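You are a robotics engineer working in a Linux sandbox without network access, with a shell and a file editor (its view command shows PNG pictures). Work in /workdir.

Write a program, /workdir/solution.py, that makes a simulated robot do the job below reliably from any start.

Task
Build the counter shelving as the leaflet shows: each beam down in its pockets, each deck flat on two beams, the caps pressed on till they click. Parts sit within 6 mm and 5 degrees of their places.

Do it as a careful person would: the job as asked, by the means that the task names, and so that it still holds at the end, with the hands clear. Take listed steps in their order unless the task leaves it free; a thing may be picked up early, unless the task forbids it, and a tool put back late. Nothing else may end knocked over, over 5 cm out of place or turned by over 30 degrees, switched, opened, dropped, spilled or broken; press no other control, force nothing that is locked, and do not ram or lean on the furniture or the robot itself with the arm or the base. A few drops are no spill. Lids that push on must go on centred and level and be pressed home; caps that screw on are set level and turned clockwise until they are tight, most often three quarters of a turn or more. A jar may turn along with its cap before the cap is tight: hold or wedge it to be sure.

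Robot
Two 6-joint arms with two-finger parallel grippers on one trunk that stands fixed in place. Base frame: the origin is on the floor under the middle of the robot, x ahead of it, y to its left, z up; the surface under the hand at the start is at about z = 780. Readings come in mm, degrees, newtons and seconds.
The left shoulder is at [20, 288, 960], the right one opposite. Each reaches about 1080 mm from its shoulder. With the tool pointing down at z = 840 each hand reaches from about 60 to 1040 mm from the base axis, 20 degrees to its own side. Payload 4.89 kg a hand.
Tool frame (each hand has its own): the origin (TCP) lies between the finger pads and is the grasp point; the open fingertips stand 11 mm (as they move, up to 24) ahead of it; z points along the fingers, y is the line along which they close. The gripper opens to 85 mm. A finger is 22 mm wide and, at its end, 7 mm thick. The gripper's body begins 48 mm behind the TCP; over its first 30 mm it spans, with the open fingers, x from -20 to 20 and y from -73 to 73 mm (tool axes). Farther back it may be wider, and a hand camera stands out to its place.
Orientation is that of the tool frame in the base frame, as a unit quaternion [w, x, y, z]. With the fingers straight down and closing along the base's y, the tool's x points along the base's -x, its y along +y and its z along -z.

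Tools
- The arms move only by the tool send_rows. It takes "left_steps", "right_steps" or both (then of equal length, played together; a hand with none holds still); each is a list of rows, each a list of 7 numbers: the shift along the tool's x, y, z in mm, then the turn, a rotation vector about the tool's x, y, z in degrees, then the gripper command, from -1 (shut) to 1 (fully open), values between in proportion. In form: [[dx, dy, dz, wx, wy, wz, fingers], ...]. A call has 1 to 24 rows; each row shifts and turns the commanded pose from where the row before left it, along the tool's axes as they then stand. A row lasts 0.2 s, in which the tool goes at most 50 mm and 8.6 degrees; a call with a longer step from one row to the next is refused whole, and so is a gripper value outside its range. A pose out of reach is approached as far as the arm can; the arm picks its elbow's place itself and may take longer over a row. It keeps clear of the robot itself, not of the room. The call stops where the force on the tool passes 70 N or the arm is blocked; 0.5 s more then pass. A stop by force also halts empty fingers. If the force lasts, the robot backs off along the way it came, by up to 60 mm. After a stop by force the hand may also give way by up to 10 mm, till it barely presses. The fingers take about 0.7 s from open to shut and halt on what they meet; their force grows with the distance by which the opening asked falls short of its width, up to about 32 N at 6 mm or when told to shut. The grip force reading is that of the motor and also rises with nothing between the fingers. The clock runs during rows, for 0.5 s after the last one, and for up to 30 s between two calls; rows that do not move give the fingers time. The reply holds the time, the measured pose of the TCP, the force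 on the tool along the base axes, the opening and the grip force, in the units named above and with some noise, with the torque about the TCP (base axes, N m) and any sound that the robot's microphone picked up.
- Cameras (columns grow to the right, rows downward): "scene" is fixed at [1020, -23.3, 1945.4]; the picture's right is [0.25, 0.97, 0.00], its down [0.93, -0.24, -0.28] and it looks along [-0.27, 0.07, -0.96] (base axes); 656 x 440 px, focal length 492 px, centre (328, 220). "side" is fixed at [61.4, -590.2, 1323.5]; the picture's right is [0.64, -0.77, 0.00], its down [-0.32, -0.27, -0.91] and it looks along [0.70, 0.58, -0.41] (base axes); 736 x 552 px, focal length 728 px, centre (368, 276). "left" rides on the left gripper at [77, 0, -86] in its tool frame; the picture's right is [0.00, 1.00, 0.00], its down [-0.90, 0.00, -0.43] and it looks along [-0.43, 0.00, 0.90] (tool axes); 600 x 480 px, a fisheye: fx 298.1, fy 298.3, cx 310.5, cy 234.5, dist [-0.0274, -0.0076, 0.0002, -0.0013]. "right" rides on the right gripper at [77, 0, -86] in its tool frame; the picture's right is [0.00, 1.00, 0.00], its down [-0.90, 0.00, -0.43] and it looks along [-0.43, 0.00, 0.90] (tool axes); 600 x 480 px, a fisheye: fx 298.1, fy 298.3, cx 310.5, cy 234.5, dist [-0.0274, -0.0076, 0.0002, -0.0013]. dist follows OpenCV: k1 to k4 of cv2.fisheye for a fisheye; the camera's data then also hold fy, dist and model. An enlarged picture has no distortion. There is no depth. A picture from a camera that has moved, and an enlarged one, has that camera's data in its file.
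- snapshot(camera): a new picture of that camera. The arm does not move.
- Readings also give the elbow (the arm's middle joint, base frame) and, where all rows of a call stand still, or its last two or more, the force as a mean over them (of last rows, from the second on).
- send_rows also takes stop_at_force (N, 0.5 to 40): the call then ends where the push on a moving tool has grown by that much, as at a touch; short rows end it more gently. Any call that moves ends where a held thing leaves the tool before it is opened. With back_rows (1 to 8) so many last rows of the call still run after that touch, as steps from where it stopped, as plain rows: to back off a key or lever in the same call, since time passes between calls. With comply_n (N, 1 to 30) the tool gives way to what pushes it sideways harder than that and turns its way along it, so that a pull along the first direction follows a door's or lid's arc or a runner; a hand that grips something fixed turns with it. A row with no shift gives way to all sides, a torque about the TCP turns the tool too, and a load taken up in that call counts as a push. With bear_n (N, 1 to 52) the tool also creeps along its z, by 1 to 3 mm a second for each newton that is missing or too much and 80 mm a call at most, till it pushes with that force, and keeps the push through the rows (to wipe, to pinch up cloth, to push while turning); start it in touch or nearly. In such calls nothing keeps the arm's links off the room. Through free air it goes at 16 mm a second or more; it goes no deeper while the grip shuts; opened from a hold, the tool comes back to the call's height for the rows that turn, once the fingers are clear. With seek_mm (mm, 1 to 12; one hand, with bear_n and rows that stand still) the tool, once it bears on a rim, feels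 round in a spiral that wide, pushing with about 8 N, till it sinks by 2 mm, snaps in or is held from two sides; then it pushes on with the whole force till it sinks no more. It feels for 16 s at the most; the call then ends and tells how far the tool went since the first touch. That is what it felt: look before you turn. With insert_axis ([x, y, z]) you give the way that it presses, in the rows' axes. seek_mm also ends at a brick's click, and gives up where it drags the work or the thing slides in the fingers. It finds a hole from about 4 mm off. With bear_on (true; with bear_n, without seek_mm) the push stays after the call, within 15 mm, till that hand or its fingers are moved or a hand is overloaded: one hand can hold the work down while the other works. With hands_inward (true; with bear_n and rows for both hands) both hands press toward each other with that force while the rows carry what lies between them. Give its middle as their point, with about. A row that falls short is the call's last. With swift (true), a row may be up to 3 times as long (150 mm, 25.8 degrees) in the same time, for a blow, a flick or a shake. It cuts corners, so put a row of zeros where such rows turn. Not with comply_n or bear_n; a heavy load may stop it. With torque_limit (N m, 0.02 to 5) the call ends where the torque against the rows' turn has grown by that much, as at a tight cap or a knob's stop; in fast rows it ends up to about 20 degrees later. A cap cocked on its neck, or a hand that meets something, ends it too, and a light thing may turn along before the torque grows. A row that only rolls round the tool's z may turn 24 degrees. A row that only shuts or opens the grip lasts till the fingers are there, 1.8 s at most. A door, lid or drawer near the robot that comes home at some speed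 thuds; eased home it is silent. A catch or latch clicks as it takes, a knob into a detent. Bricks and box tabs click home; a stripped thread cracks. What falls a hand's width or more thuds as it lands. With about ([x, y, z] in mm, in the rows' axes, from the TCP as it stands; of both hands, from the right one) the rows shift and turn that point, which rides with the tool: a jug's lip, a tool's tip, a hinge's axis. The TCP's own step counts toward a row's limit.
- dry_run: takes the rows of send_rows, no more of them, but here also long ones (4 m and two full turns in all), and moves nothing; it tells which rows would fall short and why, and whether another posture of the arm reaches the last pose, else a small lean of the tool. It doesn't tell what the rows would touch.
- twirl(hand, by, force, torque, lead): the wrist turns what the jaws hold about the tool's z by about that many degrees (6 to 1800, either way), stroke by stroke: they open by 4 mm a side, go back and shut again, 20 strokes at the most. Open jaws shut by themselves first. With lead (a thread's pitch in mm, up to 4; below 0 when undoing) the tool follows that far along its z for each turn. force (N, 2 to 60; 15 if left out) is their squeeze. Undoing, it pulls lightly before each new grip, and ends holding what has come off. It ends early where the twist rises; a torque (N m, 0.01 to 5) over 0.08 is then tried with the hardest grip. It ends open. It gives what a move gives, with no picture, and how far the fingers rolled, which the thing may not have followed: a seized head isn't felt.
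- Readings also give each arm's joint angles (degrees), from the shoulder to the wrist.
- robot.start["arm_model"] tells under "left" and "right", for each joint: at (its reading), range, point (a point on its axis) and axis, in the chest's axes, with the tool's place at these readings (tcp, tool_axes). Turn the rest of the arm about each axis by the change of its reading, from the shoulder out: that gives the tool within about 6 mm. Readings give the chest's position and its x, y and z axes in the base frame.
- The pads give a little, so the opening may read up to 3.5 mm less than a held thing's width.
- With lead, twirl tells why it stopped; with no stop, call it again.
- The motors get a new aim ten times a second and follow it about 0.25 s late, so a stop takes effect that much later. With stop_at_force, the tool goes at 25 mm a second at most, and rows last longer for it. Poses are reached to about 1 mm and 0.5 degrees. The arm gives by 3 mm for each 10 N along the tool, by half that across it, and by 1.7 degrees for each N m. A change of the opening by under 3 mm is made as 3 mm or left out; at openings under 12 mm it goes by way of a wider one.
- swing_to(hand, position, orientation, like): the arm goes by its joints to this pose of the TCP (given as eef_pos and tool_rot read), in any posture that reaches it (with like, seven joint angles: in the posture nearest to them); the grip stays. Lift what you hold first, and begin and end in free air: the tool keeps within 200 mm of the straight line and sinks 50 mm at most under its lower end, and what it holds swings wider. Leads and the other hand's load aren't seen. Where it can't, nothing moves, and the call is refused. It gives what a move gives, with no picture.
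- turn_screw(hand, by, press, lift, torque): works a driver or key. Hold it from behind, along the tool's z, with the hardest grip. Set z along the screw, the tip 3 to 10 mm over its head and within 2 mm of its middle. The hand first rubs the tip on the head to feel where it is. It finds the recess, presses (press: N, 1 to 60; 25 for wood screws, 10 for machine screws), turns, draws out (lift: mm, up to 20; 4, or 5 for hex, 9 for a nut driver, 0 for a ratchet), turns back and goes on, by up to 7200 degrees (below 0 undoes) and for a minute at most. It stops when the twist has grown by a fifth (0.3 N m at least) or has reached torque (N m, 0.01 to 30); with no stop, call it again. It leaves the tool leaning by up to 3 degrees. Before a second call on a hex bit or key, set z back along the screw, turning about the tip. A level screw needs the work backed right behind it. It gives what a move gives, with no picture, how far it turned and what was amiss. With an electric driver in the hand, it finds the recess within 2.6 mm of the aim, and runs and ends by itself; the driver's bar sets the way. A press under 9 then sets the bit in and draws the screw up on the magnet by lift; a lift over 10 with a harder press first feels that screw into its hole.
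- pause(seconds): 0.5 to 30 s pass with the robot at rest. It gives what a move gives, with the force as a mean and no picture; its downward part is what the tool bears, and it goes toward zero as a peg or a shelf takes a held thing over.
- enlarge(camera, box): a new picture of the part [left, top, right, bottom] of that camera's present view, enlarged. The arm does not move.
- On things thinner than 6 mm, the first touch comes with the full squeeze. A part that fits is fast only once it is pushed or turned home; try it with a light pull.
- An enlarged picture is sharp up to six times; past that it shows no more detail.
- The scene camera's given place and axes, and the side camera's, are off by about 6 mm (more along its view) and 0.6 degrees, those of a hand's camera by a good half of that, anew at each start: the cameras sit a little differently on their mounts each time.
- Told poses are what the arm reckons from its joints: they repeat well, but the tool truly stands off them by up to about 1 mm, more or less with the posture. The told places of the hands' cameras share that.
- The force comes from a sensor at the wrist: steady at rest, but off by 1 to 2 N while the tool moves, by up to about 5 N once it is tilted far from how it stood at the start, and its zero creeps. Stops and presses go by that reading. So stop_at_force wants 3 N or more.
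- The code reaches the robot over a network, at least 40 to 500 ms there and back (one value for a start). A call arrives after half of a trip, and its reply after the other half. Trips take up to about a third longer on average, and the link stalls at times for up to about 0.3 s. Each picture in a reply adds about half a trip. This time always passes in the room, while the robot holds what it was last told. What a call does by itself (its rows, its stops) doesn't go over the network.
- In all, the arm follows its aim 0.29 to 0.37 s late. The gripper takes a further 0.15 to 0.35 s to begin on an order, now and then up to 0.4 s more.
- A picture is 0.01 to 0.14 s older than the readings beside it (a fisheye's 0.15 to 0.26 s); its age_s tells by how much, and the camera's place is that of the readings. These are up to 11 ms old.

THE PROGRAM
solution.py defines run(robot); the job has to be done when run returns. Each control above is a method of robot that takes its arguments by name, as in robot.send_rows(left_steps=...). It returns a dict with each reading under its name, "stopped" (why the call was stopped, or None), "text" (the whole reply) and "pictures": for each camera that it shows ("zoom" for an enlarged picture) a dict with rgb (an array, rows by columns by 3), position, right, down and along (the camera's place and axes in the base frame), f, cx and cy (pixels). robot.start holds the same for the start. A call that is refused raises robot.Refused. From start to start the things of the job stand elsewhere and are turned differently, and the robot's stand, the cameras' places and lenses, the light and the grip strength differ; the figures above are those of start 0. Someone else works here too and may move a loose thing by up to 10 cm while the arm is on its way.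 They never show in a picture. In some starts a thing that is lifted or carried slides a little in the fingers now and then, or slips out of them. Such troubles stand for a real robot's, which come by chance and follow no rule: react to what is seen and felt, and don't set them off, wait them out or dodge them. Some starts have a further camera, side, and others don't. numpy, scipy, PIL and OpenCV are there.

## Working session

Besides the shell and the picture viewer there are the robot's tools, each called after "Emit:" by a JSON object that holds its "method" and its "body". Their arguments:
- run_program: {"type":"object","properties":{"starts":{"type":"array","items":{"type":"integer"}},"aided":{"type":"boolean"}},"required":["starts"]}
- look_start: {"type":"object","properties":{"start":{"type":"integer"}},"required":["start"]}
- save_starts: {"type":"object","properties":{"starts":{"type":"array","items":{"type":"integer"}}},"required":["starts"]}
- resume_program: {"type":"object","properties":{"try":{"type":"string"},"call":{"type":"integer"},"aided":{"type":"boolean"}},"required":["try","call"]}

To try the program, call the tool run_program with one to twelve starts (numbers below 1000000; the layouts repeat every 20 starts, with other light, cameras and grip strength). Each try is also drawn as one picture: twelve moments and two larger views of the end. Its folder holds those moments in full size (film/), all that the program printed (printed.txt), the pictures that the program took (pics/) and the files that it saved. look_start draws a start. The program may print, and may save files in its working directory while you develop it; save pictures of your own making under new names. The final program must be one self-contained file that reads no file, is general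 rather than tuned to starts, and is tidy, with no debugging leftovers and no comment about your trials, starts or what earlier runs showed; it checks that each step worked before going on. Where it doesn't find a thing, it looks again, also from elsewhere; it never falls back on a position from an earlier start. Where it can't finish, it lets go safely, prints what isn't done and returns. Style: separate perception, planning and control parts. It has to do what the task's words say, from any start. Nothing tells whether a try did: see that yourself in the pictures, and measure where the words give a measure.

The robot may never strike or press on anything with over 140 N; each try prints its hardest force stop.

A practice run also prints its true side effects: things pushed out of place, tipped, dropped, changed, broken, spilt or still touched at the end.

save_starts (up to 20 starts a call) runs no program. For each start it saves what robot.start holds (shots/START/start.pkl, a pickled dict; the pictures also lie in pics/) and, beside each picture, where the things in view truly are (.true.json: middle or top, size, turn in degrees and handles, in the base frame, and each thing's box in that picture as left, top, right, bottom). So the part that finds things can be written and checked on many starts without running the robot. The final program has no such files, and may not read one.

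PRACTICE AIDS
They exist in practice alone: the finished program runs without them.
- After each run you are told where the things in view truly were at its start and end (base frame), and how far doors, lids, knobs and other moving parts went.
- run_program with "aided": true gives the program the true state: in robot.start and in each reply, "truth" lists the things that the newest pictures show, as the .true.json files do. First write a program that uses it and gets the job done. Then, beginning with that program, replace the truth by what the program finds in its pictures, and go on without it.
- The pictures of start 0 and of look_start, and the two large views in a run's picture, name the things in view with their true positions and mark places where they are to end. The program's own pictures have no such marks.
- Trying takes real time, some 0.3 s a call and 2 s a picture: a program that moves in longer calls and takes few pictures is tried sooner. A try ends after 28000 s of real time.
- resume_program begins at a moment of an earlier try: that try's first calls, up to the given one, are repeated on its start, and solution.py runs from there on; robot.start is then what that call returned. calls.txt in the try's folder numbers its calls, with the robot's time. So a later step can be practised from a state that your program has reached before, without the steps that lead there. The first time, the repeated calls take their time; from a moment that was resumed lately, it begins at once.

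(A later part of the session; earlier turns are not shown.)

```bash
cd /workdir; cat src/h_shifts.py; cat src/p_job.py
```

```text
# ---------------------------------------------------------------- planning: drawing a part within reach

PRESS_SPOTS = {POST: [z * Z for z in both(0, 25, 50, 75, 95, 112)], BEAM: [x * X for x in both(0, 35, 70)], CAP: [0 * Z], DECK: []}
PUSH_SPOTS = {POST: [z * Z for z in both(0, 38, 75, 113)], BEAM: [x * X for x in both(0, 70)], CAP: [0 * Z],
              DECK: [(0, y, 20) for y in both(0, 24)] + [(x, y, 2) for x in both(0, 55) for y in both(28)]}
POCKET_SPOTS = [(x, 0, z + LEVEL_PITCH * k) for x in both(17) for z in (-62, -50) for k in range(3)]
END_SPOTS = [(x, 0, z) for x in both(5) for z in both(118)]
GYRATION = {POST: 110.0, BEAM: 80.0, DECK: 70.0, CAP: 12.0}
FINGERTIP_CORNERS = np.vstack([box(11, 6.6, (fingertip(0),) * 2), box(7.5, 12.5, (fingertip(0) - 6,) * 2)])
DECK_CLEATS = np.array([(*spot[:2], -3.5, 3.5) for spot in sheet((-66, 66), (-33, 33), 16.5)])
DRAG_STEP = 15.0


class Drag:
    """A way to move a part along with the hand's tip, pressed on its top or set against its side."""

    def __init__(self, arm, part, tools, end, pressed, goals):
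        self.arm, self.part, self.tools, self.end, self.pressed, self.goals, self.cost = arm, part, tools, end, pressed, goals, 0.0


def trailed(part, contact, step, count):
    """Yields the poses of a part that is drawn along by one point, step by step."""
    T, local = part.T, apply(inv(part.T), contact)
    for _ in range(count):
        point = apply(T, local)
        lever = (point - T[:3, 3]) * (1, 1, 0)
        turn = math.degrees(np.cross(lever, step)[2] / (GYRATION[part.shape] ** 2 + lever @ lever))
        T = pose(point + step, rot(Z, turn)) @ pose(-point) @ T
        yield T


def settled(part):
    """A part as it lies once it has been drawn clear: a beam that leans on something sinks flat."""
    if part.shape is not BEAM or abs(part.T[2, 2]) > 0.9:
        return part
    along = unit(part.T[:3, 0] * (1, 1, 0))
    T = pose(part.at, axes_zy(np.cross(along, np.sign(part.T[2, 1]) * Z), np.sign(part.T[2, 1]) * Z))
    return Thing(BEAM, shifted(T, (part.corners()[:, 2].min() + 4 - part.at[2]) * Z))


class DragPlanner(Planner):
    """Finds how the shut fingertips can draw a part that no grasp can lift toward a place where one can."""

    tips, presses = FINGERTIP_CORNERS, True

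    def marks(self, T):
        corners = self.part.shape.solids[0]
        return apply(T, corners[[0, 7]])[:, :2].ravel()

    def goals(self, poses):
        """The marks of poses, and a toll for lying far out."""
        return np.array([self.marks(T) for T in poses]), np.array([0.8 * max(T[0, 3] - 960, 0) for T in poses])

    def remaining(self, T, goals):
        marks, tolls = goals
        return np.sort(np.linalg.norm(marks - self.marks(T), axis=1) / math.sqrt(2) + tolls)[:4].mean()

    def blocked(self, obstacles):
        """A test of whether the part, moved to another pose, runs into the obstacles or nears the clutter or the bench's edge."""
        spheres, clutter = self.part.shape.spheres[::1 + len(self.part.shape.spheres) // 90], self.scene.clutter
        slope = np.ptp(np.sort(apply(self.part.T, self.part.shape.solids[0])[:, 2])[:4])
        if self.part.shape is DECK:
            # A deck's plate slides over the mat's edge, but its cleats don't unless they are on it already.
            spheres = np.vstack([spheres, DECK_CLEATS])
            slope *= self.scene.on_mat(apply(self.part.T, DECK_CLEATS[:, :3] * 0.85)).any()
        start = moved(self.part.T, spheres)
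        rise = (slope > 3) * min(slope, MAT_THICKNESS) * Z
        least, berth = np.minimum(obstacles.gaps(start), 0) - 3, np.minimum(clutter.gaps(start), 25) - 5
        brink = min(self.scene.inland(self.part.corners()) - 1, 30)
        return lambda T: self.scene.inland(Thing(self.part.shape, T).corners()) < brink \
            or (obstacles.gaps(moved(shifted(T, rise), spheres)) < least).any() or (clutter.gaps(moved(T, spheres)) < berth).any()

    def handy_poses(self, side):
        """The nearest poses to its left (1) or right (-1) from which the part can be lifted with ease."""
        part, blocked = settled(self.part), self.blocked(self.fixed)
        grasps = [g for g in grasps_of(part.shape) if (part.T @ g.T)[2, 2] < -0.5 and g.firm(part)]
        grasps = sorted(grasps, key=lambda g: g.cost)[:90]
        middle = part.at + max(TABLE_Z - part.corners()[:, 2].min(), 0) * Z
        poses = [pose(middle + self.scene.table.T[:3, :3] @ (shift * (1, side, 1)), rot(Z, yaw) @ part.T[:3, :3])
                 for shift in sheet((-320, 160), (0, 440), 40) for yaw in range(-120, 121, 20)]
        poses.sort(key=lambda T: self.remaining(part.T, self.goals([T])))

        def handy(T):
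            shares = np.linspace(1, 0, 2 + int(gap(part.T, T)[0] / 10), endpoint=False)
            if blocked(T) or blocked(shifted(T, 45 * Z)) or any(blocked(blend(part.T, T, t)) for t in (0.5, 0.25, *shares)):
                return False
            if self.fixed.clearance(Thing(part.shape, T).spheres() + (0, 0, 5, 0), 3) < 2:
                return False
            there = self.supposing(T)
            easy = (pick for pick in there.reachable(grasps) if pick.cost - pick.grasp.cost < 3 and self.hand_room(shifted(pick.T, 40 * Z), pick.opening) > 9)
            return any(there.complete(pick) and len(pick.lifts) < 3 for pick in itertools.islice(easy, 3))

        return list(itertools.islice(filter(handy, poses[:1200]), 12))

    def contacts(self, fine):
        """The points of the part's surface that it may be taken by, each with the way into the surface."""
        part, found = self.part, {}
        level = [sign * unit(axis * (1, 1, 0)) for axis in part.T[:3, :3].T if abs(axis[2]) < 0.5 for sign in (1, -1)]
        down = [-Z] * self.presses
        rays = [*itertools.product(PRESS_SPOTS[part.shape], down), *itertools.product(PUSH_SPOTS[part.shape], level)]
        if fine and part.shape is POST:
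            lengthwise = [way for way in level if abs(way @ part.T[:3, 2]) > 0.7]
            rays += [*itertools.product(POCKET_SPOTS + END_SPOTS, down), *itertools.product(POCKET_SPOTS, lengthwise)]
        for spot, way in rays:
            outside = apply(part.T, spot) - 35 * way
            depth = Solids([part]).entry(outside, way[None])[0]
            if depth < 35 and self.scene.inland(outside + depth * way) > 3:
                found[tuple(np.round(np.r_[(outside + depth * way) / 8, way]))] = outside + depth * way, way
        return list(found.values())

    def attitudes(self, bearing, way, fine):
        """Ways to hold the tool for a contact that lies at this bearing from the shoulder, each with its cost."""
        choices = (range(-100, 101, 5), (13, 18, 23, 28, 35, 44, 55), both(0, 25, 50, 70, 90)) if fine else \
            (range(-90, 91, 15), (18, 27, 38, 52, 70), both(15, 45, 75))
        for swing, pitch, roll in itertools.product(*choices):
            yield 0.1 * (abs(roll) + abs(pitch - 45)), rot(Z, bearing + swing) @ rot(Y, pitch + 90) @ rot(Z, roll + 180)

    def touches(self, arm, contact, way, fine):
        """Tool poses that set the tip on a point of the surface, each with its cost and the pose just before it."""
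        outward, own, pressed, hand = contact - arm.shoulder, Solids([self.part]), way[2] < 0, self.hand(0)
        front = hand[spatial.distance.cdist(hand[:, :3], self.tips).min(1) < 62]
        for cost, R in self.attitudes(math.degrees(math.atan2(outward[1], outward[0])), way, fine):
            tips = self.tips @ R.T
            T = before = pose(contact - tips[tips[:, 2].argmin()] - 3.0 * (not pressed) * Z, R)
            if arm.kinematics.posture(T) is None or self.hand_room(shifted(T, -20 * way), 0) < -15:
                continue
            if not pressed:
                backs = np.arange(0, 50, 4.0)
                gaps = own.gaps((moved(T, front) - backs[:, None, None] * np.r_[way, 0]).reshape(-1, 4)).reshape(len(backs), -1).min(1)
                T, before = (shifted(T, -backs[np.argmax(gaps > least)] * way) for least in (-1.0, 4.0))
            q = arm.kinematics.posture(before)
            room = -1 if q is None or q[2] < 10 else self.hand_room(before, 0)
            if room > 2 and own.clearance(moved(before, hand), 5) > (-1.5 if pressed else 3.5) and self.space(arm, 0).arm_room(q) > 4:
                yield cost + 2 * room_cost(room) + comfort_cost(q, arm.kinematics) + self.scene.failure_cost(before), arm, before, T

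    def ploughing(self):
        """What it costs to move the part from one pose to the next, for shoving other parts, above all away from the arms."""
        others = Solids([other for other in self.scene.loose if other is not self.part])
        spheres = self.part.shape.spheres[::1 + len(self.part.shape.spheres) // 90]
        least = np.minimum(others.gaps(moved(self.part.T, spheres)), 4) - 2
        outward = unit(min(((self.part.at - arm.shoulder) * (1, 1, 0) for arm in self.arms), key=np.linalg.norm))

        def toll(before, after):
            shoving = spheres[others.gaps(moved(after, spheres)) < least, :3]
            return 6 + 4 * max(((apply(after, shoving) - apply(before, shoving)) @ outward).max(), 0) if len(shoving) else 0
        return toll

    def strokes(self, contact, way, goals):
        """Straight draws of one point that bring the part nearer to the goals: the cost, step, count and end pose."""
        blocked, ploughing, start = self.blocked(self.fixed), self.ploughing(), self.remaining(self.part.T, goals)
        for bearing in range(0, 360, 15):
            step, toll, best, before = DRAG_STEP * rot(Z, bearing) @ self.scene.table.T[:3, 0], 0.0, 5.0, self.part.T
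            lever = (contact - self.part.at) @ unit(step)
            # What is moved from behind may swerve, so that isn't done along the bench's edge.
            if lever < -5 and step[0] < DRAG_STEP / 2 and self.scene.inland(self.part.corners()) < 30:
                continue
            for count, T in enumerate(trailed(self.part, contact, step, 14), 1):
                gain = start - self.remaining(T, goals)
                glancing = not way[2] and angle_between(T[:3, :3] @ self.part.T[:3, :3].T @ way, step) > 33
                if gain < best - 25 or glancing or blocked(T):
                    break
                toll, before = toll + ploughing(before, T) + 0.01 * max(-lever, 0), T
                if gain - toll > best:
                    best = gain - toll
                    yield 0.7 * start - best * (0.75 if way[2] else 1) + self.scene.jam_cost(self.part.at, step), step, count, T

    def unwedging(self):
        """For a post that is pinched between the tray's holders: the pick that pulls it free lengthwise, with its cost."""
        part, fittings = self.part, Solids([Thing(FITTINGS, self.scene.tray.T)])

        def room(shift):
            return fittings.clearance(moved(shifted(part.T, shift), part.shape.spheres))

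        if part.shape is not POST or abs(part.T[2, 2]) > 0.3 or not -4 < max(room(d * part.T[:3, 0] + 3 * Z) for d in range(-4, 5)) < 0.3:
            return None
        pulls = (sign * far * unit(part.T[:3, 2] * (1, 1, 0)) for far in range(6, 60, 2) for sign in (1, -1))
        pull = next((pull for pull in pulls if room(pull) > 4), None)
        for pick in self.picks(grasps_of(POST)) if pull is not None else ():
            self.complete(pick)
            if pick.back is not None and self.passable(self.space(pick.arm, pick.opening), [pick.T, shifted(pick.T, pull)], pick.opening, 1):
                pick.pull, pick.lifts = pull, []
                return pick.cost + 45, pick
        return None

    def new_goals(self):
        return [self.goals(poses) for poses in map(self.handy_poses, (1, -1)) if poses]

    def drag(self, fine=False, mover=None):
        """The draw that gains most, with its cost, or None. It keeps to the goals of the last one while that gains."""
        mover, earlier = mover or self, self.scene.drag_goals.get(self.part)
        return earlier and mover.drag_toward([earlier], fine) or mover.drag_toward(self.new_goals, fine)

    def drag_toward(self, choices, fine):
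        options = []
        for contact, way in self.contacts(fine) if choices else ():
            strokes = [(cost, goals, *rest) for goals in choices for cost, *rest in self.strokes(contact, way, goals)]
            touches = sorted((touch for arm in self.arms if strokes for touch in self.touches(arm, contact, way, fine)), key=lambda touch: touch[0])
            options += [(0.6 * awkward + cost, way[2] < 0, *touch, *stroke)
                        for cost, *stroke in strokes for awkward, *touch in touches[:4] + touches[4::1 + len(touches) // 8]]
        for cost, pressed, arm, before, T, goals, step, count, end in sorted(options, key=lambda option: option[0]):
            # At the limit of reach, what is pushed farther off can't be fetched back.
            if fine and not pressed and step @ (T[:3, 3] - arm.shoulder) > 0 and self.remaining(end, goals) > 60:
                continue
            tools = [before] + [shifted(T, k * step) for k in range(1, count + 1)]
            q = arm.kinematics.posture(tools[-1])
            if q is not None and q[2] > 10 and self.hand_room(tools[-1], 0) > 2 \
                    and self.passable(self.space(arm, 0), [shifted(before, 12 * Z), before, tools[-1], shifted(tools[-1], 12 * Z)], 0, 2):
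                return cost, Drag(arm, self.part, tools, end, pressed, goals)
        return None


class HookPlanner(DragPlanner):
    """Finds how the far end of a held beam can draw a part that lies beyond the fingertips."""

    presses = False

    def __init__(self, scene, part, arm, held):
        super().__init__(scene, part, [arm])
        end = math.copysign(1, held[:3, 0] @ held[:3, 3])
        self.length, self.tips = end * held[:3, 0], apply(held, block((98.5 * end,) * 2, (-1.5, 1.5), (-11, 8)))
        self.spheres = np.vstack([hand_spheres(8), moved(held, BEAM.spheres)])

    def hand(self, opening):
        return self.spheres

    def attitudes(self, bearing, way, fine):
        """A beam that slopes too little rides over the part, and one pushed edgewise swings in the fingers."""
        for swing, pitch, roll in itertools.product(range(-105, 106, 15), (22, 36, 50, 70), range(0, 360, 30)):
            R = rot(Z, bearing + swing) @ rot(Y, pitch + 90) @ rot(Z, roll) @ axes_zy(self.length, Y).T
            along = R @ self.length
            if angle_between(along, -way) > 35:
                yield 25 * abs(unit(np.cross(along, way)) @ R[:, 1]) + 15 * max(-along @ way, 0), R


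HOOK_GRASPS = [grasp for end in (1, -1) for grasp in pinches(Y, 8, [-Z], [72 * end * X], [8], [end * tilt for tilt in (15, 38, 58)])]


# ---------------------------------------------------------------- planning: the next move

def next_move(scene, arms, parts):
    """What is best done next with one of these parts: a pick to build it in or to lay it elsewhere, or a drag; or None."""
    planners = [DragPlanner(scene, part, arms) for part in parts]

    def direct(planner):
        # Beams that lie on their side suit only some of the slots, so they are used when they can be.
        plan = planner.direct(grasps_of(planner.part.shape))
        return plan and (plan[0] - 30 * (planner.part.shape is BEAM and planner.part.T[2, 2] < 0.7), plan[1])

    def removal(planner):
        shape = planner.part.shape
        plan = planner.removal(grasps_of(shape)) or planner.removal(skew_grasps_of(shape))
        return plan and (plan[0] + 45, plan[1])

    def drag(planner):
        plan = planner.drag()
        return plan and (90 + 0.01 * plan[0], plan[1])

    pulls = {planner: planner.unwedging() for planner in planners}
    planners = [planner for planner in planners if not pulls[planner]]
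    cost, move = min(filter(None, pulls.values()), key=lambda plan: plan[0], default=(np.inf, None))
    for kind, least in ((direct, 0), (removal, 50), (drag, 95)):
        if cost > least:
            cost, move = min([(cost, move), *filter(None, map(kind, planners))], key=lambda plan: plan[0])
    if move:
        move.cost = cost
    return move


def hook_pick(scene, arms, part):
    """The best pick of a beam by its end with which the part can then be drawn nearer, or None."""
    planner, drags, best = DragPlanner(scene, part, arms), {}, (np.inf, None)
    for fetcher in (Planner(scene, beam, arms) for beam in scene.loose if beam.shape is BEAM):
        for pick in fetcher.picks(HOOK_GRASPS):
            hold = pick.arm, *np.round(pick.grasp.held[:3, 3])
            if hold not in drags:
                drags[hold] = planner.drag(True, HookPlanner(scene, part, pick.arm, pick.grasp.held))
            if drags[hold] and drags[hold][0] + pick.cost < best[0] and fetcher.complete(pick):
                best = drags[hold][0] + pick.cost, pick
    return best[1]


def in_the_way(scene, parts):
    """The other loose parts that lie close to these."""
    wanted = Solids(parts)
    return [other for other in scene.loose if other not in parts and wanted.clearance(other.spheres()) < 25]


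def fingertip_press(scene, arms, point):
    """The arm and the tool pose that best set the shut fingertips on a point from above, or None."""
    options = []
    for arm, yaw in itertools.product(arms, range(0, 360, 30)):
        T = pose(point + fingertip(0) * Z, rot(Z, yaw) @ rot(Y, 180))
        q, above = arm.kinematics.posture(T), arm.kinematics.posture(shifted(T, 9 * Z))
        if q is not None and above is not None and Space(arm.kinematics, scene.solids(), arm.parked_other, 0).room(above) > 5:
            options.append((comfort_cost(q, arm.kinematics) + 0.01 * sweep(arm.resting, q) + scene.failure_cost(T), arm, T))
    return min(options, key=lambda option: option[0])[1:] if options else None


def tray_hold(scene, arm, point, way):
    """The tool pose with which a hand best holds the tray down against a pull on a point, or None."""
    spots = [spot for spot in apply(scene.tray.T, sheet((-40, 260), (-420, 420), 20)) if scene.level_under(spot) == TABLE_Z + MAT_THICKNESS]
    spots.sort(key=lambda spot: np.linalg.norm(np.cross(spot - point, unit(way))) + 0.1 * math.dist(spot, point))
    return next((press[1] for press in (fingertip_press(scene, [arm], spot) for spot in spots) if press), None)


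# ---------------------------------------------------------------- the job

MOST_MOVES, MOST_SEARCHES, MOST_DRAGS, MOST_HOOKINGS = 40, 3, 7, 4


class Job:
    """Works through the leaflet. Each move is chosen from the scene as it then is, so that a failed one is made good."""

    def __init__(self, rig):
        self.rig, self.arms = rig, list(rig.arms.values())
        self.lookout = Lookout(rig)
        self.handler = Handler(rig, self.lookout)
        self.inspected, self.far_part = [], None
        self.insertions = self.searches = self.drags = 0

    @property
    def scene(self):
        return self.lookout.scene

    def build(self):
        """Makes moves till the shelving is done, or till they no longer lead anywhere."""
        moves, built = 0, 0
        while moves < MOST_MOVES and self.searches <= MOST_SEARCHES and self.undone():
            try:
                self.move()
            except Trouble as trouble:
                log("TROUBLE", trouble)
                self.inspected = []
            moves += 1
            if self.scene and len(self.scene.built) > built:
                built = len(self.scene.built)
                moves = self.searches = self.drags = 0
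            checkpoint(self)

    def undone(self):
        slots = [slot for step in leaflet() for slot in step]
        return [slot for slot in slots if not self.scene or slot not in self.scene.built or slot in self.scene.unclicked]

    def move(self):
        if not self.scene:
            self.searches += 1
            return self.lookout.survey()
        if self.rig.shaken:
            self.searches += 1
            return self.lookout.look_over()
        if not self.scene.open_slots():
            return self.finish_cap(self.scene.unclicked[0])
        arm = next((arm for arm in self.arms if arm.load), None)
        try:
            if not arm:
                return self.fetch(self.scene.open_slots()[0].shape)
            return self.hook(arm) if self.far_part else self.deliver(arm)
        except Lost as lost:
            log("LOST", lost.place)
            self.lookout.search_near(lost.place)
            raise

    def fetch(self, shape):
        """Takes a part of this shape, or does what brings one nearer to being taken."""
        self.far_part = None
        self.lookout.catch_up(shape)
        parts = [part for part in self.scene.loose if part.shape is shape]
        move = next_move(self.scene, self.arms, parts) or next_move(self.scene, self.arms, in_the_way(self.scene, parts))
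        if move and move.part not in self.inspected:
            if not self.lookout.inspect(move.part, move.arm):
                return
            self.inspected.append(move.part)
            again = next_move(self.scene, self.arms, [move.part])
            if type(again) is not type(move) or again.cost > move.cost + 15:
                return
            move = again
        if isinstance(move, Drag) and shape is not POST and self.inspect_one(in_the_way(self.scene, [move.part])):
            return
        if not move:
            self.try_harder(shape, parts)
        elif isinstance(move, Pick) or self.drags < MOST_DRAGS or not self.take_hook(move.part):
            self.carry_out(move)

    def inspect_one(self, parts):
        """Looks closely at one of these parts that hasn't been looked at since the last move. Tells whether there was one."""
        part = next((part for part in parts if part not in self.inspected), None)
        if part:
            self.inspected.append(part)
            self.lookout.inspect(part, min(self.arms, key=lambda arm: np.linalg.norm(arm.shoulder - part.at)))
        return bool(part)

    def try_harder(self, shape, parts):
        """Where no plain move is in sight: looks closely at the known parts, stretches for them, then looks for others."""
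        if self.inspect_one(parts):
            return
        for part in parts:
            plan = self.drags < MOST_DRAGS and DragPlanner(self.scene, part, self.arms).drag(True)
            if plan:
                self.drags += 1
                return self.carry_out(plan[1])
        if not any(map(self.take_hook, parts)):
            self.searches += 1
            self.scene.failures.clear()
            self.lookout.search(shape)

    def carry_out(self, move):
        part, before = move.part, move.part.T
        self.inspected, self.insertions = [], 0
        log("MOVE", type(move).__name__, part.shape.kind, before, move.arm.side, move.cost, *([move.grasp.T] if isinstance(move, Pick) else [move.end, move.pressed, move.tools[0][:3, 3]]))
        passed = [Thing(part.shape, blend(before, move.end, t)) for t in np.linspace(0, 1, 8) if isinstance(move, Drag)]
        self.rig.stirred += [other.at for other in in_the_way(self.scene, [part, *passed]) if other.shape is POST]
        try:
            if isinstance(move, Pick):
                return self.handler.take(move)
            self.drags += 1
            part.T = self.handler.drag(move)
        except Trouble:
            self.rig.stirred.append(before[:3, 3])
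            raise
        if self.lookout.inspect(part, move.arm, before):
            self.inspected.append(part)

    def take_hook(self, part):
        """Sets about taking a beam with which to draw a part nearer. Tells whether there is a way."""
        self.drags, pick = 0, hook_pick(self.scene, self.arms, part)
        log("HOOK PICK", pick and pick.grasp.held)
        if pick and self.lookout.inspect(pick.part, pick.arm):
            planner = Planner(self.scene, pick.part, [pick.arm])
            for again in filter(planner.complete, planner.picks([pick.grasp])):
                self.far_part = part
                self.carry_out(again)
        return bool(pick)

    def hook(self, arm):
        """Draws the far part nearer with the held beam, till it can be lifted or the beam helps no more."""
        planner = DragPlanner(self.scene, self.far_part, self.arms)
        wanted = self.far_part in self.scene.loose and self.drags < MOST_HOOKINGS and not planner.removal(grasps_of(planner.part.shape))
        if self.drags:
            self.lookout.find_load(arm)
        plan = wanted and planner.drag(True, HookPlanner(self.scene, self.far_part, arm, arm.load.T))
        if plan:
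            return self.carry_out(plan[1])
        self.far_part, self.drags = None, 0

    def deliver(self, arm):
        """Builds the held part in if that is due and the grasp allows it, and else lays it down."""
        planner, grasp = Planner(self.scene, arm.held(), self.arms), held_grasp(arm)
        due = self.scene.open_slots()[0].shape is arm.load.shape and self.insertions < 2
        placing = due and planner.insertion(arm, grasp)
        if placing:
            self.insertions += 1
            log("INSERT", placing.slot, placing.cost)
            return self.handler.insert(arm, placing)
        placing = planner.staging(arm, grasp)
        if not placing:
            raise Trouble(f"there is no place to lay a {arm.load.shape.kind} down")
        log("STAGE", placing.poses[-1])
        return self.handler.put_down(arm, placing)

    def finish_cap(self, slot):
        self.searches += 1
        if self.handler.press_home(slot):
            self.scene.unclicked.remove(slot)
            self.searches = 0

    def wind_up(self):
        """Lays down what is still held, and takes both hands clear."""
        for arm in self.arms:
            with contextlib.suppress(Trouble):
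                if arm.load:
                    self.insertions = math.inf
                    self.deliver(arm)
            with contextlib.suppress(Trouble):
                arm.park(self.lookout.solids())


def run(robot):
    job = Job(Rig(robot))
    job.build()
    job.wind_up()
    undone = job.undone()
    print("Not done: " + ", ".join(map(str, undone)) if undone else "The shelving is built.")
```

```bash
cd /workdir; cat src/n_handle.py; cat tmp/replay.py tmp/u2.py
```

```text
# ---------------------------------------------------------------- control: handling parts

ENTRY = {POST: SOCKET_DEPTH, BEAM: POCKET_HEIGHT, DECK: DECK_CLEAT, CAP: CAP_HEIGHT - CAP_ROOF}
DRAG_PRESS, GIVE = 8.0, 0.5


class Handler:
    """Takes parts, draws them nearer, lays them down and builds them in."""

    def __init__(self, rig, lookout):
        self.rig, self.lookout = rig, lookout

    @property
    def scene(self):
        return self.lookout.scene

    def travel(self, arm, T, opening=None):
        solids = self.scene.solids()
        arm.other.park(solids)
        if opening is not None:
            arm.back_off(solids)
            arm.set_opening(opening)
        q = arm.kinematics.posture(T)
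        if q is None or not arm.go(q, solids):
            raise Trouble(f"the {arm.side} arm has no way there")

    @contextlib.contextmanager
    def attempt(self, arm, T):
        """Notes a failure at the tool pose T, and then backs the hand out the way it came."""
        try:
            yield
        except Trouble:
            self.scene.failures.append(T)
            arm.retrace()
            raise

    def take(self, pick):
        arm, part, planned = pick.arm, pick.part, pick.T
        with self.attempt(arm, planned):
            self.travel(arm, shifted(planned, pick.back), pick.opening)
            self.lookout.glance(part, arm)
        T = pick.T
        with self.attempt(arm, T):
            arm.reach(shifted(T, 28 * unit(pick.back)), 14.0)
            stopped = arm.reach(T, 5.0, stop_at_force=6)
            log("approach", stopped, inv(T) @ arm.T, arm.force)
            if stopped and gap(arm.T, T)[0] > 3:
                raise Trouble(f"the fingers met something on the way to a {part.shape.kind}")
            self.lift(pick, [shifted(P, T[:3, 3] - planned[:3, 3]) for P in pick.lifts])
        if pick.pull is None:
            self.lookout.find_load(arm)
        else:
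            self.pull_free(arm, pick.pull)

    def pull_free(self, arm, way):
        """Pulls the held part out of a wedge and lets go. If it sits tight, the other hand holds the tray down."""
        start, helper = arm.T, arm.other
        try:
            if not self.pull(arm, start, way, 12, 20):
                hold = tray_hold(self.scene, helper, start[:3, 3], way)
                if hold is None:
                    raise Trouble("no hand can hold the tray")
                with self.attempt(helper, hold):
                    self.travel(helper, shifted(hold, 25 * Z), 0)
                    self.touch(helper, hold)
                    self.press(helper, 48)
                    self.rig.shaken = True
                    self.pull(arm, start, way, 46, 600)
                helper.straight(shifted(helper.T, 30 * Z), 10.0, 1)
        finally:
            if arm.load:
                self.scene.loose.append(arm.held())
                self.scene.failures.append(start)
                self.release(arm)

    def pull(self, arm, start, way, most, patience):
        """Pulls steadily with up to so much force, for so many seconds at most. Tells whether the part came free."""
        along, unloaded, until = unit(way), arm.force, self.rig.time + patience
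        left, drag = np.linalg.norm(way), 0.0
        while self.rig.time < until and (left > 0 or drag > 8 and left > -30):
            step = np.clip(GIVE * (most - drag), 0, 2.5)
            if arm.straight(shifted(arm.aim, step * along), 2.5, 2 if step > 1.5 else 16):
                break
            left, drag = (way - (arm.T - start)[:3, 3]) @ along, (unloaded - arm.force) @ along
            log("  pull", left, drag, arm.force, arm.other.force, arm.other.T[:3, 3])
        arm.straight(arm.T, 5.0, 2)
        return left <= 0 and drag <= 8

    def lift(self, pick, poses):
        """Shuts the fingers on a part and draws it out; puts it back if it doesn't come."""
        arm, part, grasp, mark = pick.arm, pick.part, pick.grasp, len(pick.arm.trail)
        try:
            arm.set_opening(0)
            log("shut", arm.width, grasp.width, arm.force, arm.reading("gripper_force"))
            if not -4.0 < arm.width - grasp.width < 5.0:
                raise Trouble(f"the fingers didn't shut on a {part.shape.kind}")
            self.scene.loose.remove(part)
            arm.load, arm.grip = Thing(part.shape, grasp.held), arm.width
            for P in poses:
                arm.creep(P, 12.0)
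            log("lifted", arm.width, arm.force)
            if not -4.0 < arm.width - grasp.width < 1.5:
                raise Trouble(f"a {part.shape.kind} lies askew in the fingers")
        except Lost:
            raise
        except Trouble:
            arm.retrace(mark)
            if arm.load:
                self.scene.loose.append(part)
            arm.load = None
            arm.set_opening(pick.opening)
            raise

    def release(self, arm):
        arm.load = None
        arm.set_opening(arm.width + 14)
        arm.straight(arm.aim @ pose(-30 * Z), 5.0, 1, stop_at_force=8)
        arm.trail = []

    def put_down(self, arm, placing):
        above, down = (P @ inv(arm.load.T) for P in placing.poses)
        with self.attempt(arm, down):
            self.travel(arm, above)
            self.lookout.find_load(arm)
            down = placing.poses[-1] @ inv(arm.load.T)
            arm.creep(shifted(down, 35 * Z))
            arm.reach(shifted(down, -10 * Z), 4.0, stop_at_force=5)
            log("put down", arm.T[2, 3] - down[2, 3])
            if arm.T[2, 3] - down[2, 3] > 15:
                raise Trouble(f"something lies where a {arm.load.shape.kind} was to go")
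        self.scene.loose.append(arm.held())
        self.release(arm)

    def drag(self, drag):
        """Moves a part along with the shut fingertips or a held beam. Returns the pose that it should then have."""
        arm, part, planned = drag.arm, drag.part, drag.part.T
        with self.attempt(arm, drag.tools[0]):
            self.travel(arm, shifted(drag.tools[0], 12 * Z), 0)
            self.lookout.glance(part, arm)
        tools = [shifted(T, (part.at - planned[:3, 3]) * (1, 1, 0)) for T in drag.tools]
        with self.attempt(arm, drag.tools[0]):
            arm.creep(shifted(tools[0], 10 * Z))
            done = self.draw(arm, tools) if drag.pressed else self.push(arm, tools)
        arm.straight(shifted(arm.T, 12 * Z - 6 * (not drag.pressed) * unit(tools[-1][:3, 3] - tools[0][:3, 3])), 5.0, 1, stop_at_force=8)
        self.scene.failures.append(drag.tools[0])
        self.scene.drag_goals[part], end = drag.goals, blend(planned, drag.end, done)
        if not drag.pressed and done < 0.5:
            self.scene.jams.append((end[:3, 3], (tools[-1] - tools[0])[:3, 3]))
        return end

    def draw(self, arm, tools):
        """Presses on a part from above and keeps that press along the tool poses. Returns the share of the way that it held."""
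        arm.rest()
        unloaded = arm.force
        stopped = arm.reach(shifted(tools[0], -12 * Z), 2.0, 1, stop_at_force=3)
        log("touch", bool(stopped), arm.T[:3, 3] - tools[0][:3, 3], arm.force - unloaded)
        if not stopped:
            raise Trouble("the fingertips didn't meet the part that they were to draw")
        arm.straight(shifted(arm.aim, -DRAG_PRESS * GIVE * Z), 2.0, 2)
        level = arm.T[2, 3]
        for done, (A, B) in enumerate(zip(tools, tools[1:])):
            push = arm.force - unloaded
            log("  drag", done, arm.T[:3, 3] - tools[0][:3, 3], push)
            rise = np.clip(0.7 * GIVE * (push[2] - DRAG_PRESS), -3, 3)
            if np.linalg.norm(push[:2]) > 12 or arm.T[2, 3] < level - 7 \
                    or arm.straight(shifted(arm.aim, B[:3, 3] - A[:3, 3] + rise * Z), 5.0, 2, stop_at_force=14):
                return max(done - 1, 0) / (len(tools) - 1)
        return 1.0

    def push(self, arm, tools):
        """Sets the fingertips down beside a part and pushes it along. Returns the share of the way that it went."""
        if arm.reach(tools[0], 2.0, 1, stop_at_force=4):
            if arm.T[2, 3] > tools[0][2, 3] + 3:
                raise Trouble("the fingertips met something beside the part that they were to push")
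            arm.straight(shifted(arm.T, 2 * Z), 2.0, 1)
        way = (tools[-1][:3, 3] - tools[0][:3, 3]) * (1, 1, 0)
        arm.straight(shifted(arm.aim, way), 5.0, 2, stop_at_force=8)
        log("push", arm.T[:3, 3] - tools[0][:3, 3], way, arm.force)
        return float(np.clip((arm.T[:3, 3] - tools[0][:3, 3]) @ way / (way @ way), 0, 1))

    def look_at_work(self, arm, watched, close):
        """Pictures of the shelving and the held part, by the working hand and by the one that watches."""
        whole, spots = [thing.corners() for thing in self.scene.shelving()], []
        if arm.load:
            held = arm.held()
            whole.append(padded(held.spheres()[::4, :3], 15))
            spots = [padded(spot, 22) for spot in apply(held.T, SIGHTS[held.shape]) if close and arm.sees(spot)]
        return (self.lookout.pictures_of(arm, np.vstack(whole), *spots[:1]),
                self.lookout.pictures_of(arm.other, np.vstack(whole)) if watched else [])

    def locate(self, arm, slot, watched, close):
        """Finds the shelving and the held part anew."""
        views, side_views = self.look_at_work(arm, watched, close)
        self.lookout.find_shelving(views, side_views)
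        if not self.lookout.find_load(arm, views + side_views):
            raise Trouble(f"the {slot} isn't where the fingers took it")

    def align(self, arm, slot, offsets, grip, watched, close):
        """Brings the held part to the first of the poses, given from its seat, that were planned for this grip."""
        for _ in range(3):
            self.locate(arm, slot, watched, close)
            poses = [self.scene.seat(slot) @ offset for offset in offsets]
            slid = np.greater(gap(inv(grip), inv(arm.load.T)), (2.5, 1.5)).any()
            if slid and not Planner(self.scene, arm.held(), [arm]).placing(arm, held_grasp(arm), poses, 0.0, slot, 2.5):
                raise Trouble(f"the {slot} has slid too far in the fingers")
            distance, angle = gap(arm.held().T, poses[0])
            log("align", poses[0][:3, 3] - arm.held().at, angle, slid)
            arm.creep(poses[0] @ inv(arm.load.T), 5.0, 4.0)
            if distance < 2.5 and angle < 1.5:
                return

    def free_posts(self, arm):
        """Eases a beam lengthwise both ways, so that a post which it has caught and pushed along can spring back."""
        middle, along = arm.aim, arm.held().T[:3, 0]
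        for shift in (3.5, -3.5, 0.0):
            arm.straight(shifted(middle, shift * along), 3.5, 2, stop_at_force=4)

    def descend(self, arm, slot, offset, watched):
        """Lowers the held part onto its seat, with more force only once it has entered. Tells whether it got there."""
        def height():
            return arm.held().at[2] - (self.scene.seat(slot) @ offset)[2, 3]

        margin = 4 if slot.shape is CAP else 2.5
        for force in (6, 12, 20):
            stopped = arm.reach(shifted(self.scene.seat(slot) @ offset, -7 * Z) @ inv(arm.load.T), 3.0, 1, stop_at_force=force)
            log("descend", force, bool(stopped), arm.held().at - (self.scene.seat(slot) @ offset)[:3, 3], arm.force, arm.reading("wrist_torque"))
            if abs(height()) > margin and force < 20:
                self.locate(arm, slot, watched, False)
                log("  then", height())
            if not stopped or height() < margin or height() > ENTRY[slot.shape] - 4:
                break
        if not stopped:
            arm.straight(arm.T, 5.0, 1)
        return -4 < height() < margin

    def press(self, arm, most):
        """Presses straight down, harder step by step, till a click is heard. Tells whether there was one."""
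        start, heard = arm.aim, len(self.rig.sounds)
        for depth in np.arange(2.5, 40, 2.5):
            stopped = arm.straight(shifted(start, -depth * Z), 2.5, 2)
            log("  press", depth, arm.T[2, 3] - start[2, 3], arm.force, self.rig.sounds[heard:])
            if stopped or self.clicked(heard) or arm.force[2] > most or arm.T[2, 3] < start[2, 3] - 12:
                break
        return self.clicked(heard)

    def clicked(self, since):
        return any("snap" in sound or "click" in sound for sound in self.rig.sounds[since:])

    def insert(self, arm, placing):
        slot, heard, grip = placing.slot, len(self.rig.sounds), arm.load.T
        offsets = [inv(self.scene.seat(slot)) @ P for P in placing.poses]
        tools = [P @ inv(arm.load.T) for P in placing.poses]
        with self.attempt(arm, tools[-1]):
            self.travel(arm, tools[0])
            points = np.vstack([apply(placing.poses[k], WATCHED[slot.shape]) for k in (0, -2, -1)])
            watched = self.lookout.watch(arm, [tools[-1] @ pose(-45 * Z), *tools], points)
            log("watched", watched, (arm.other.T @ CAMERA_MOUNT)[:3, 3] - placing.poses[-1][:3, 3])
            self.align(arm, slot, offsets, grip, watched, False)
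            for k in range(1, len(offsets) - 1):
                arm.creep(self.scene.seat(slot) @ offsets[k] @ inv(arm.load.T), 5.0)
                if slot.shape is BEAM and k == len(offsets) - 2:
                    self.free_posts(arm)
                self.align(arm, slot, offsets[k:], grip, watched, True)
            for retries in (2, 1, 0):
                mark = len(arm.trail)
                if self.descend(arm, slot, offsets[-1], watched):
                    break
                if not retries:
                    raise Trouble(f"the {slot} doesn't go in")
                arm.retrace(mark)
                self.align(arm, slot, offsets[-2:], grip, watched, True)
        if slot.shape is CAP and not self.clicked(heard):
            self.press(arm, 36)
            arm.straight(arm.T, 5.0, 2)
        self.release(arm)
        views, side_views = self.look_at_work(arm, watched, False)
        self.lookout.find_shelving(views, side_views, [Thing(slot.shape, self.scene.seat(slot) @ offsets[-1])])
        seat = self.scene.seat(slot) @ offsets[-1]
        if not self.lookout.seated(slot, seat, views + side_views):
            raise Trouble(f"the {slot} isn't in its place")
        self.scene.built[slot] = Thing(slot.shape, seat)
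        if slot.shape is CAP and not self.clicked(heard):
            self.scene.unclicked.append(slot)

    def press_home(self, slot):
        """Presses a cap that sits on its post with the shut fingertips. Tells whether it clicked."""
        top = apply(self.scene.built[slot].T, CAP_HEIGHT / 2 * Z)
        plan = fingertip_press(self.scene, self.lookout.free_arms, top)
        if not plan:
            raise Trouble(f"no hand can press on the {slot}")
        arm, T = plan
        with self.attempt(arm, T):
            self.travel(arm, shifted(T, 25 * Z), 0)
            self.lookout.find_shelving(self.look_at_work(arm, False, False)[0])
            self.touch(arm, shifted(T, apply(self.scene.built[slot].T, CAP_HEIGHT / 2 * Z) - top))
            clicked = self.press(arm, 56)
        arm.straight(shifted(arm.T, 30 * Z), 10.0, 1)
        return clicked

    def touch(self, arm, T):
        """Lowers the hand till its fingertips meet what should lie under them at this pose."""
        arm.creep(shifted(T, 12 * Z))
        if not arm.reach(shifted(T, -8 * Z), 3.0, 1, stop_at_force=5):
            raise Trouble("the fingertips didn't meet what they were to press")
from plan0 import *
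import lib
def state(run,call):
    cs=sorted(int(f.split('_c')[-1][:-4]) for f in glob.glob(f'/workdir/runs/{run}/state_c*.pkl'))
    c=max(x for x in cs if x<=call)
    f=f'/workdir/runs/{run}/state_c{c}.pkl'
    sc=restore(None,f)
    d='/workdir/shots/'+run.split('start')[1]+'/pics/000_'; d=d if os.path.exists(d+'left.json') else f'/workdir/runs/{run}/pics/000_'
    if not os.path.exists(d+'left.json'): d=sorted(glob.glob('/workdir/runs/*_'+run.split('_')[1]+'/pics/000_left.json'))[-1][:-9]
    cams={n:Camera(pic(d+n+'.png')) for n in('right','left')}
    for n,(c,t) in pickle.load(open(f,'rb'))['cams'].items():
        if n in cams: cams[n].correction,cams[n].table_tone=c,t
    return sc,cams
def views_of(run,cams,ns):
    fs=sorted(glob.glob(f'/workdir/runs/{run}/pics/*_zoom.png'),key=lambda f:int(os.path.basename(f).split('_')[0]))
    out=[]
    for n in ns:
        name,opening,Ts,ws,*more=pickle.load(open(f'/workdir/runs/{run}/v{n:03d}.pkl','rb'))
        v=View(pic(fs[n-1]),cams[name],[Thing(hand_shape(max(round(w),0)),T) for T,w in zip(Ts,ws)],opening); v.more=more[0] if more else None
        out.append(v)
    return out
def scene_at(run,call,view):
    sc=state(run,call)[0]; d=view.more
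    th=[t and Thing(SHAPES[t[0]],t[1]) for t in d['things']]
    s=Scene(*th[:3]); s.loose=th[3:]; s.clutter=sc.clutter
    s.built={Slot(SHAPES[k],i,j,l):Thing(SHAPES[k],T) for (k,i,j,l),T in d['built']}
    return s,[Thing(SHAPES[k],T) for k,T in d['held']]
from replay import *
for run,call,T in (('046_start199',633,None),('046_start196',643,None),('046_start196',665,None),('046_start196',682,None),('046_start196',700,None)):
    sc,cams=state(run,call)
    beams=[p for p in sc.loose if p.shape is BEAM]
    print(run,call,'tray',vec(sc.tray.T),[(vec(b.T),sc.inland(b.corners())) for b in beams],[c.at for c in sc.loose if c.shape is CAP])
    t0=time.time(); m=next_move(sc,ARMS,beams)
    print('  ',m and (type(m).__name__,m.arm.side,m.cost,*( [vec(m.end),m.pressed,vec(m.tools[0])] if isinstance(m,Drag) else [vec(m.grasp.T)])),time.time()-t0)
    pl=DragPlanner(sc,beams[0],ARMS)
    for s in (1,-1): print('   goals',s,[T[:3,3].round() for T in pl.handy_poses(s)][:4])
```

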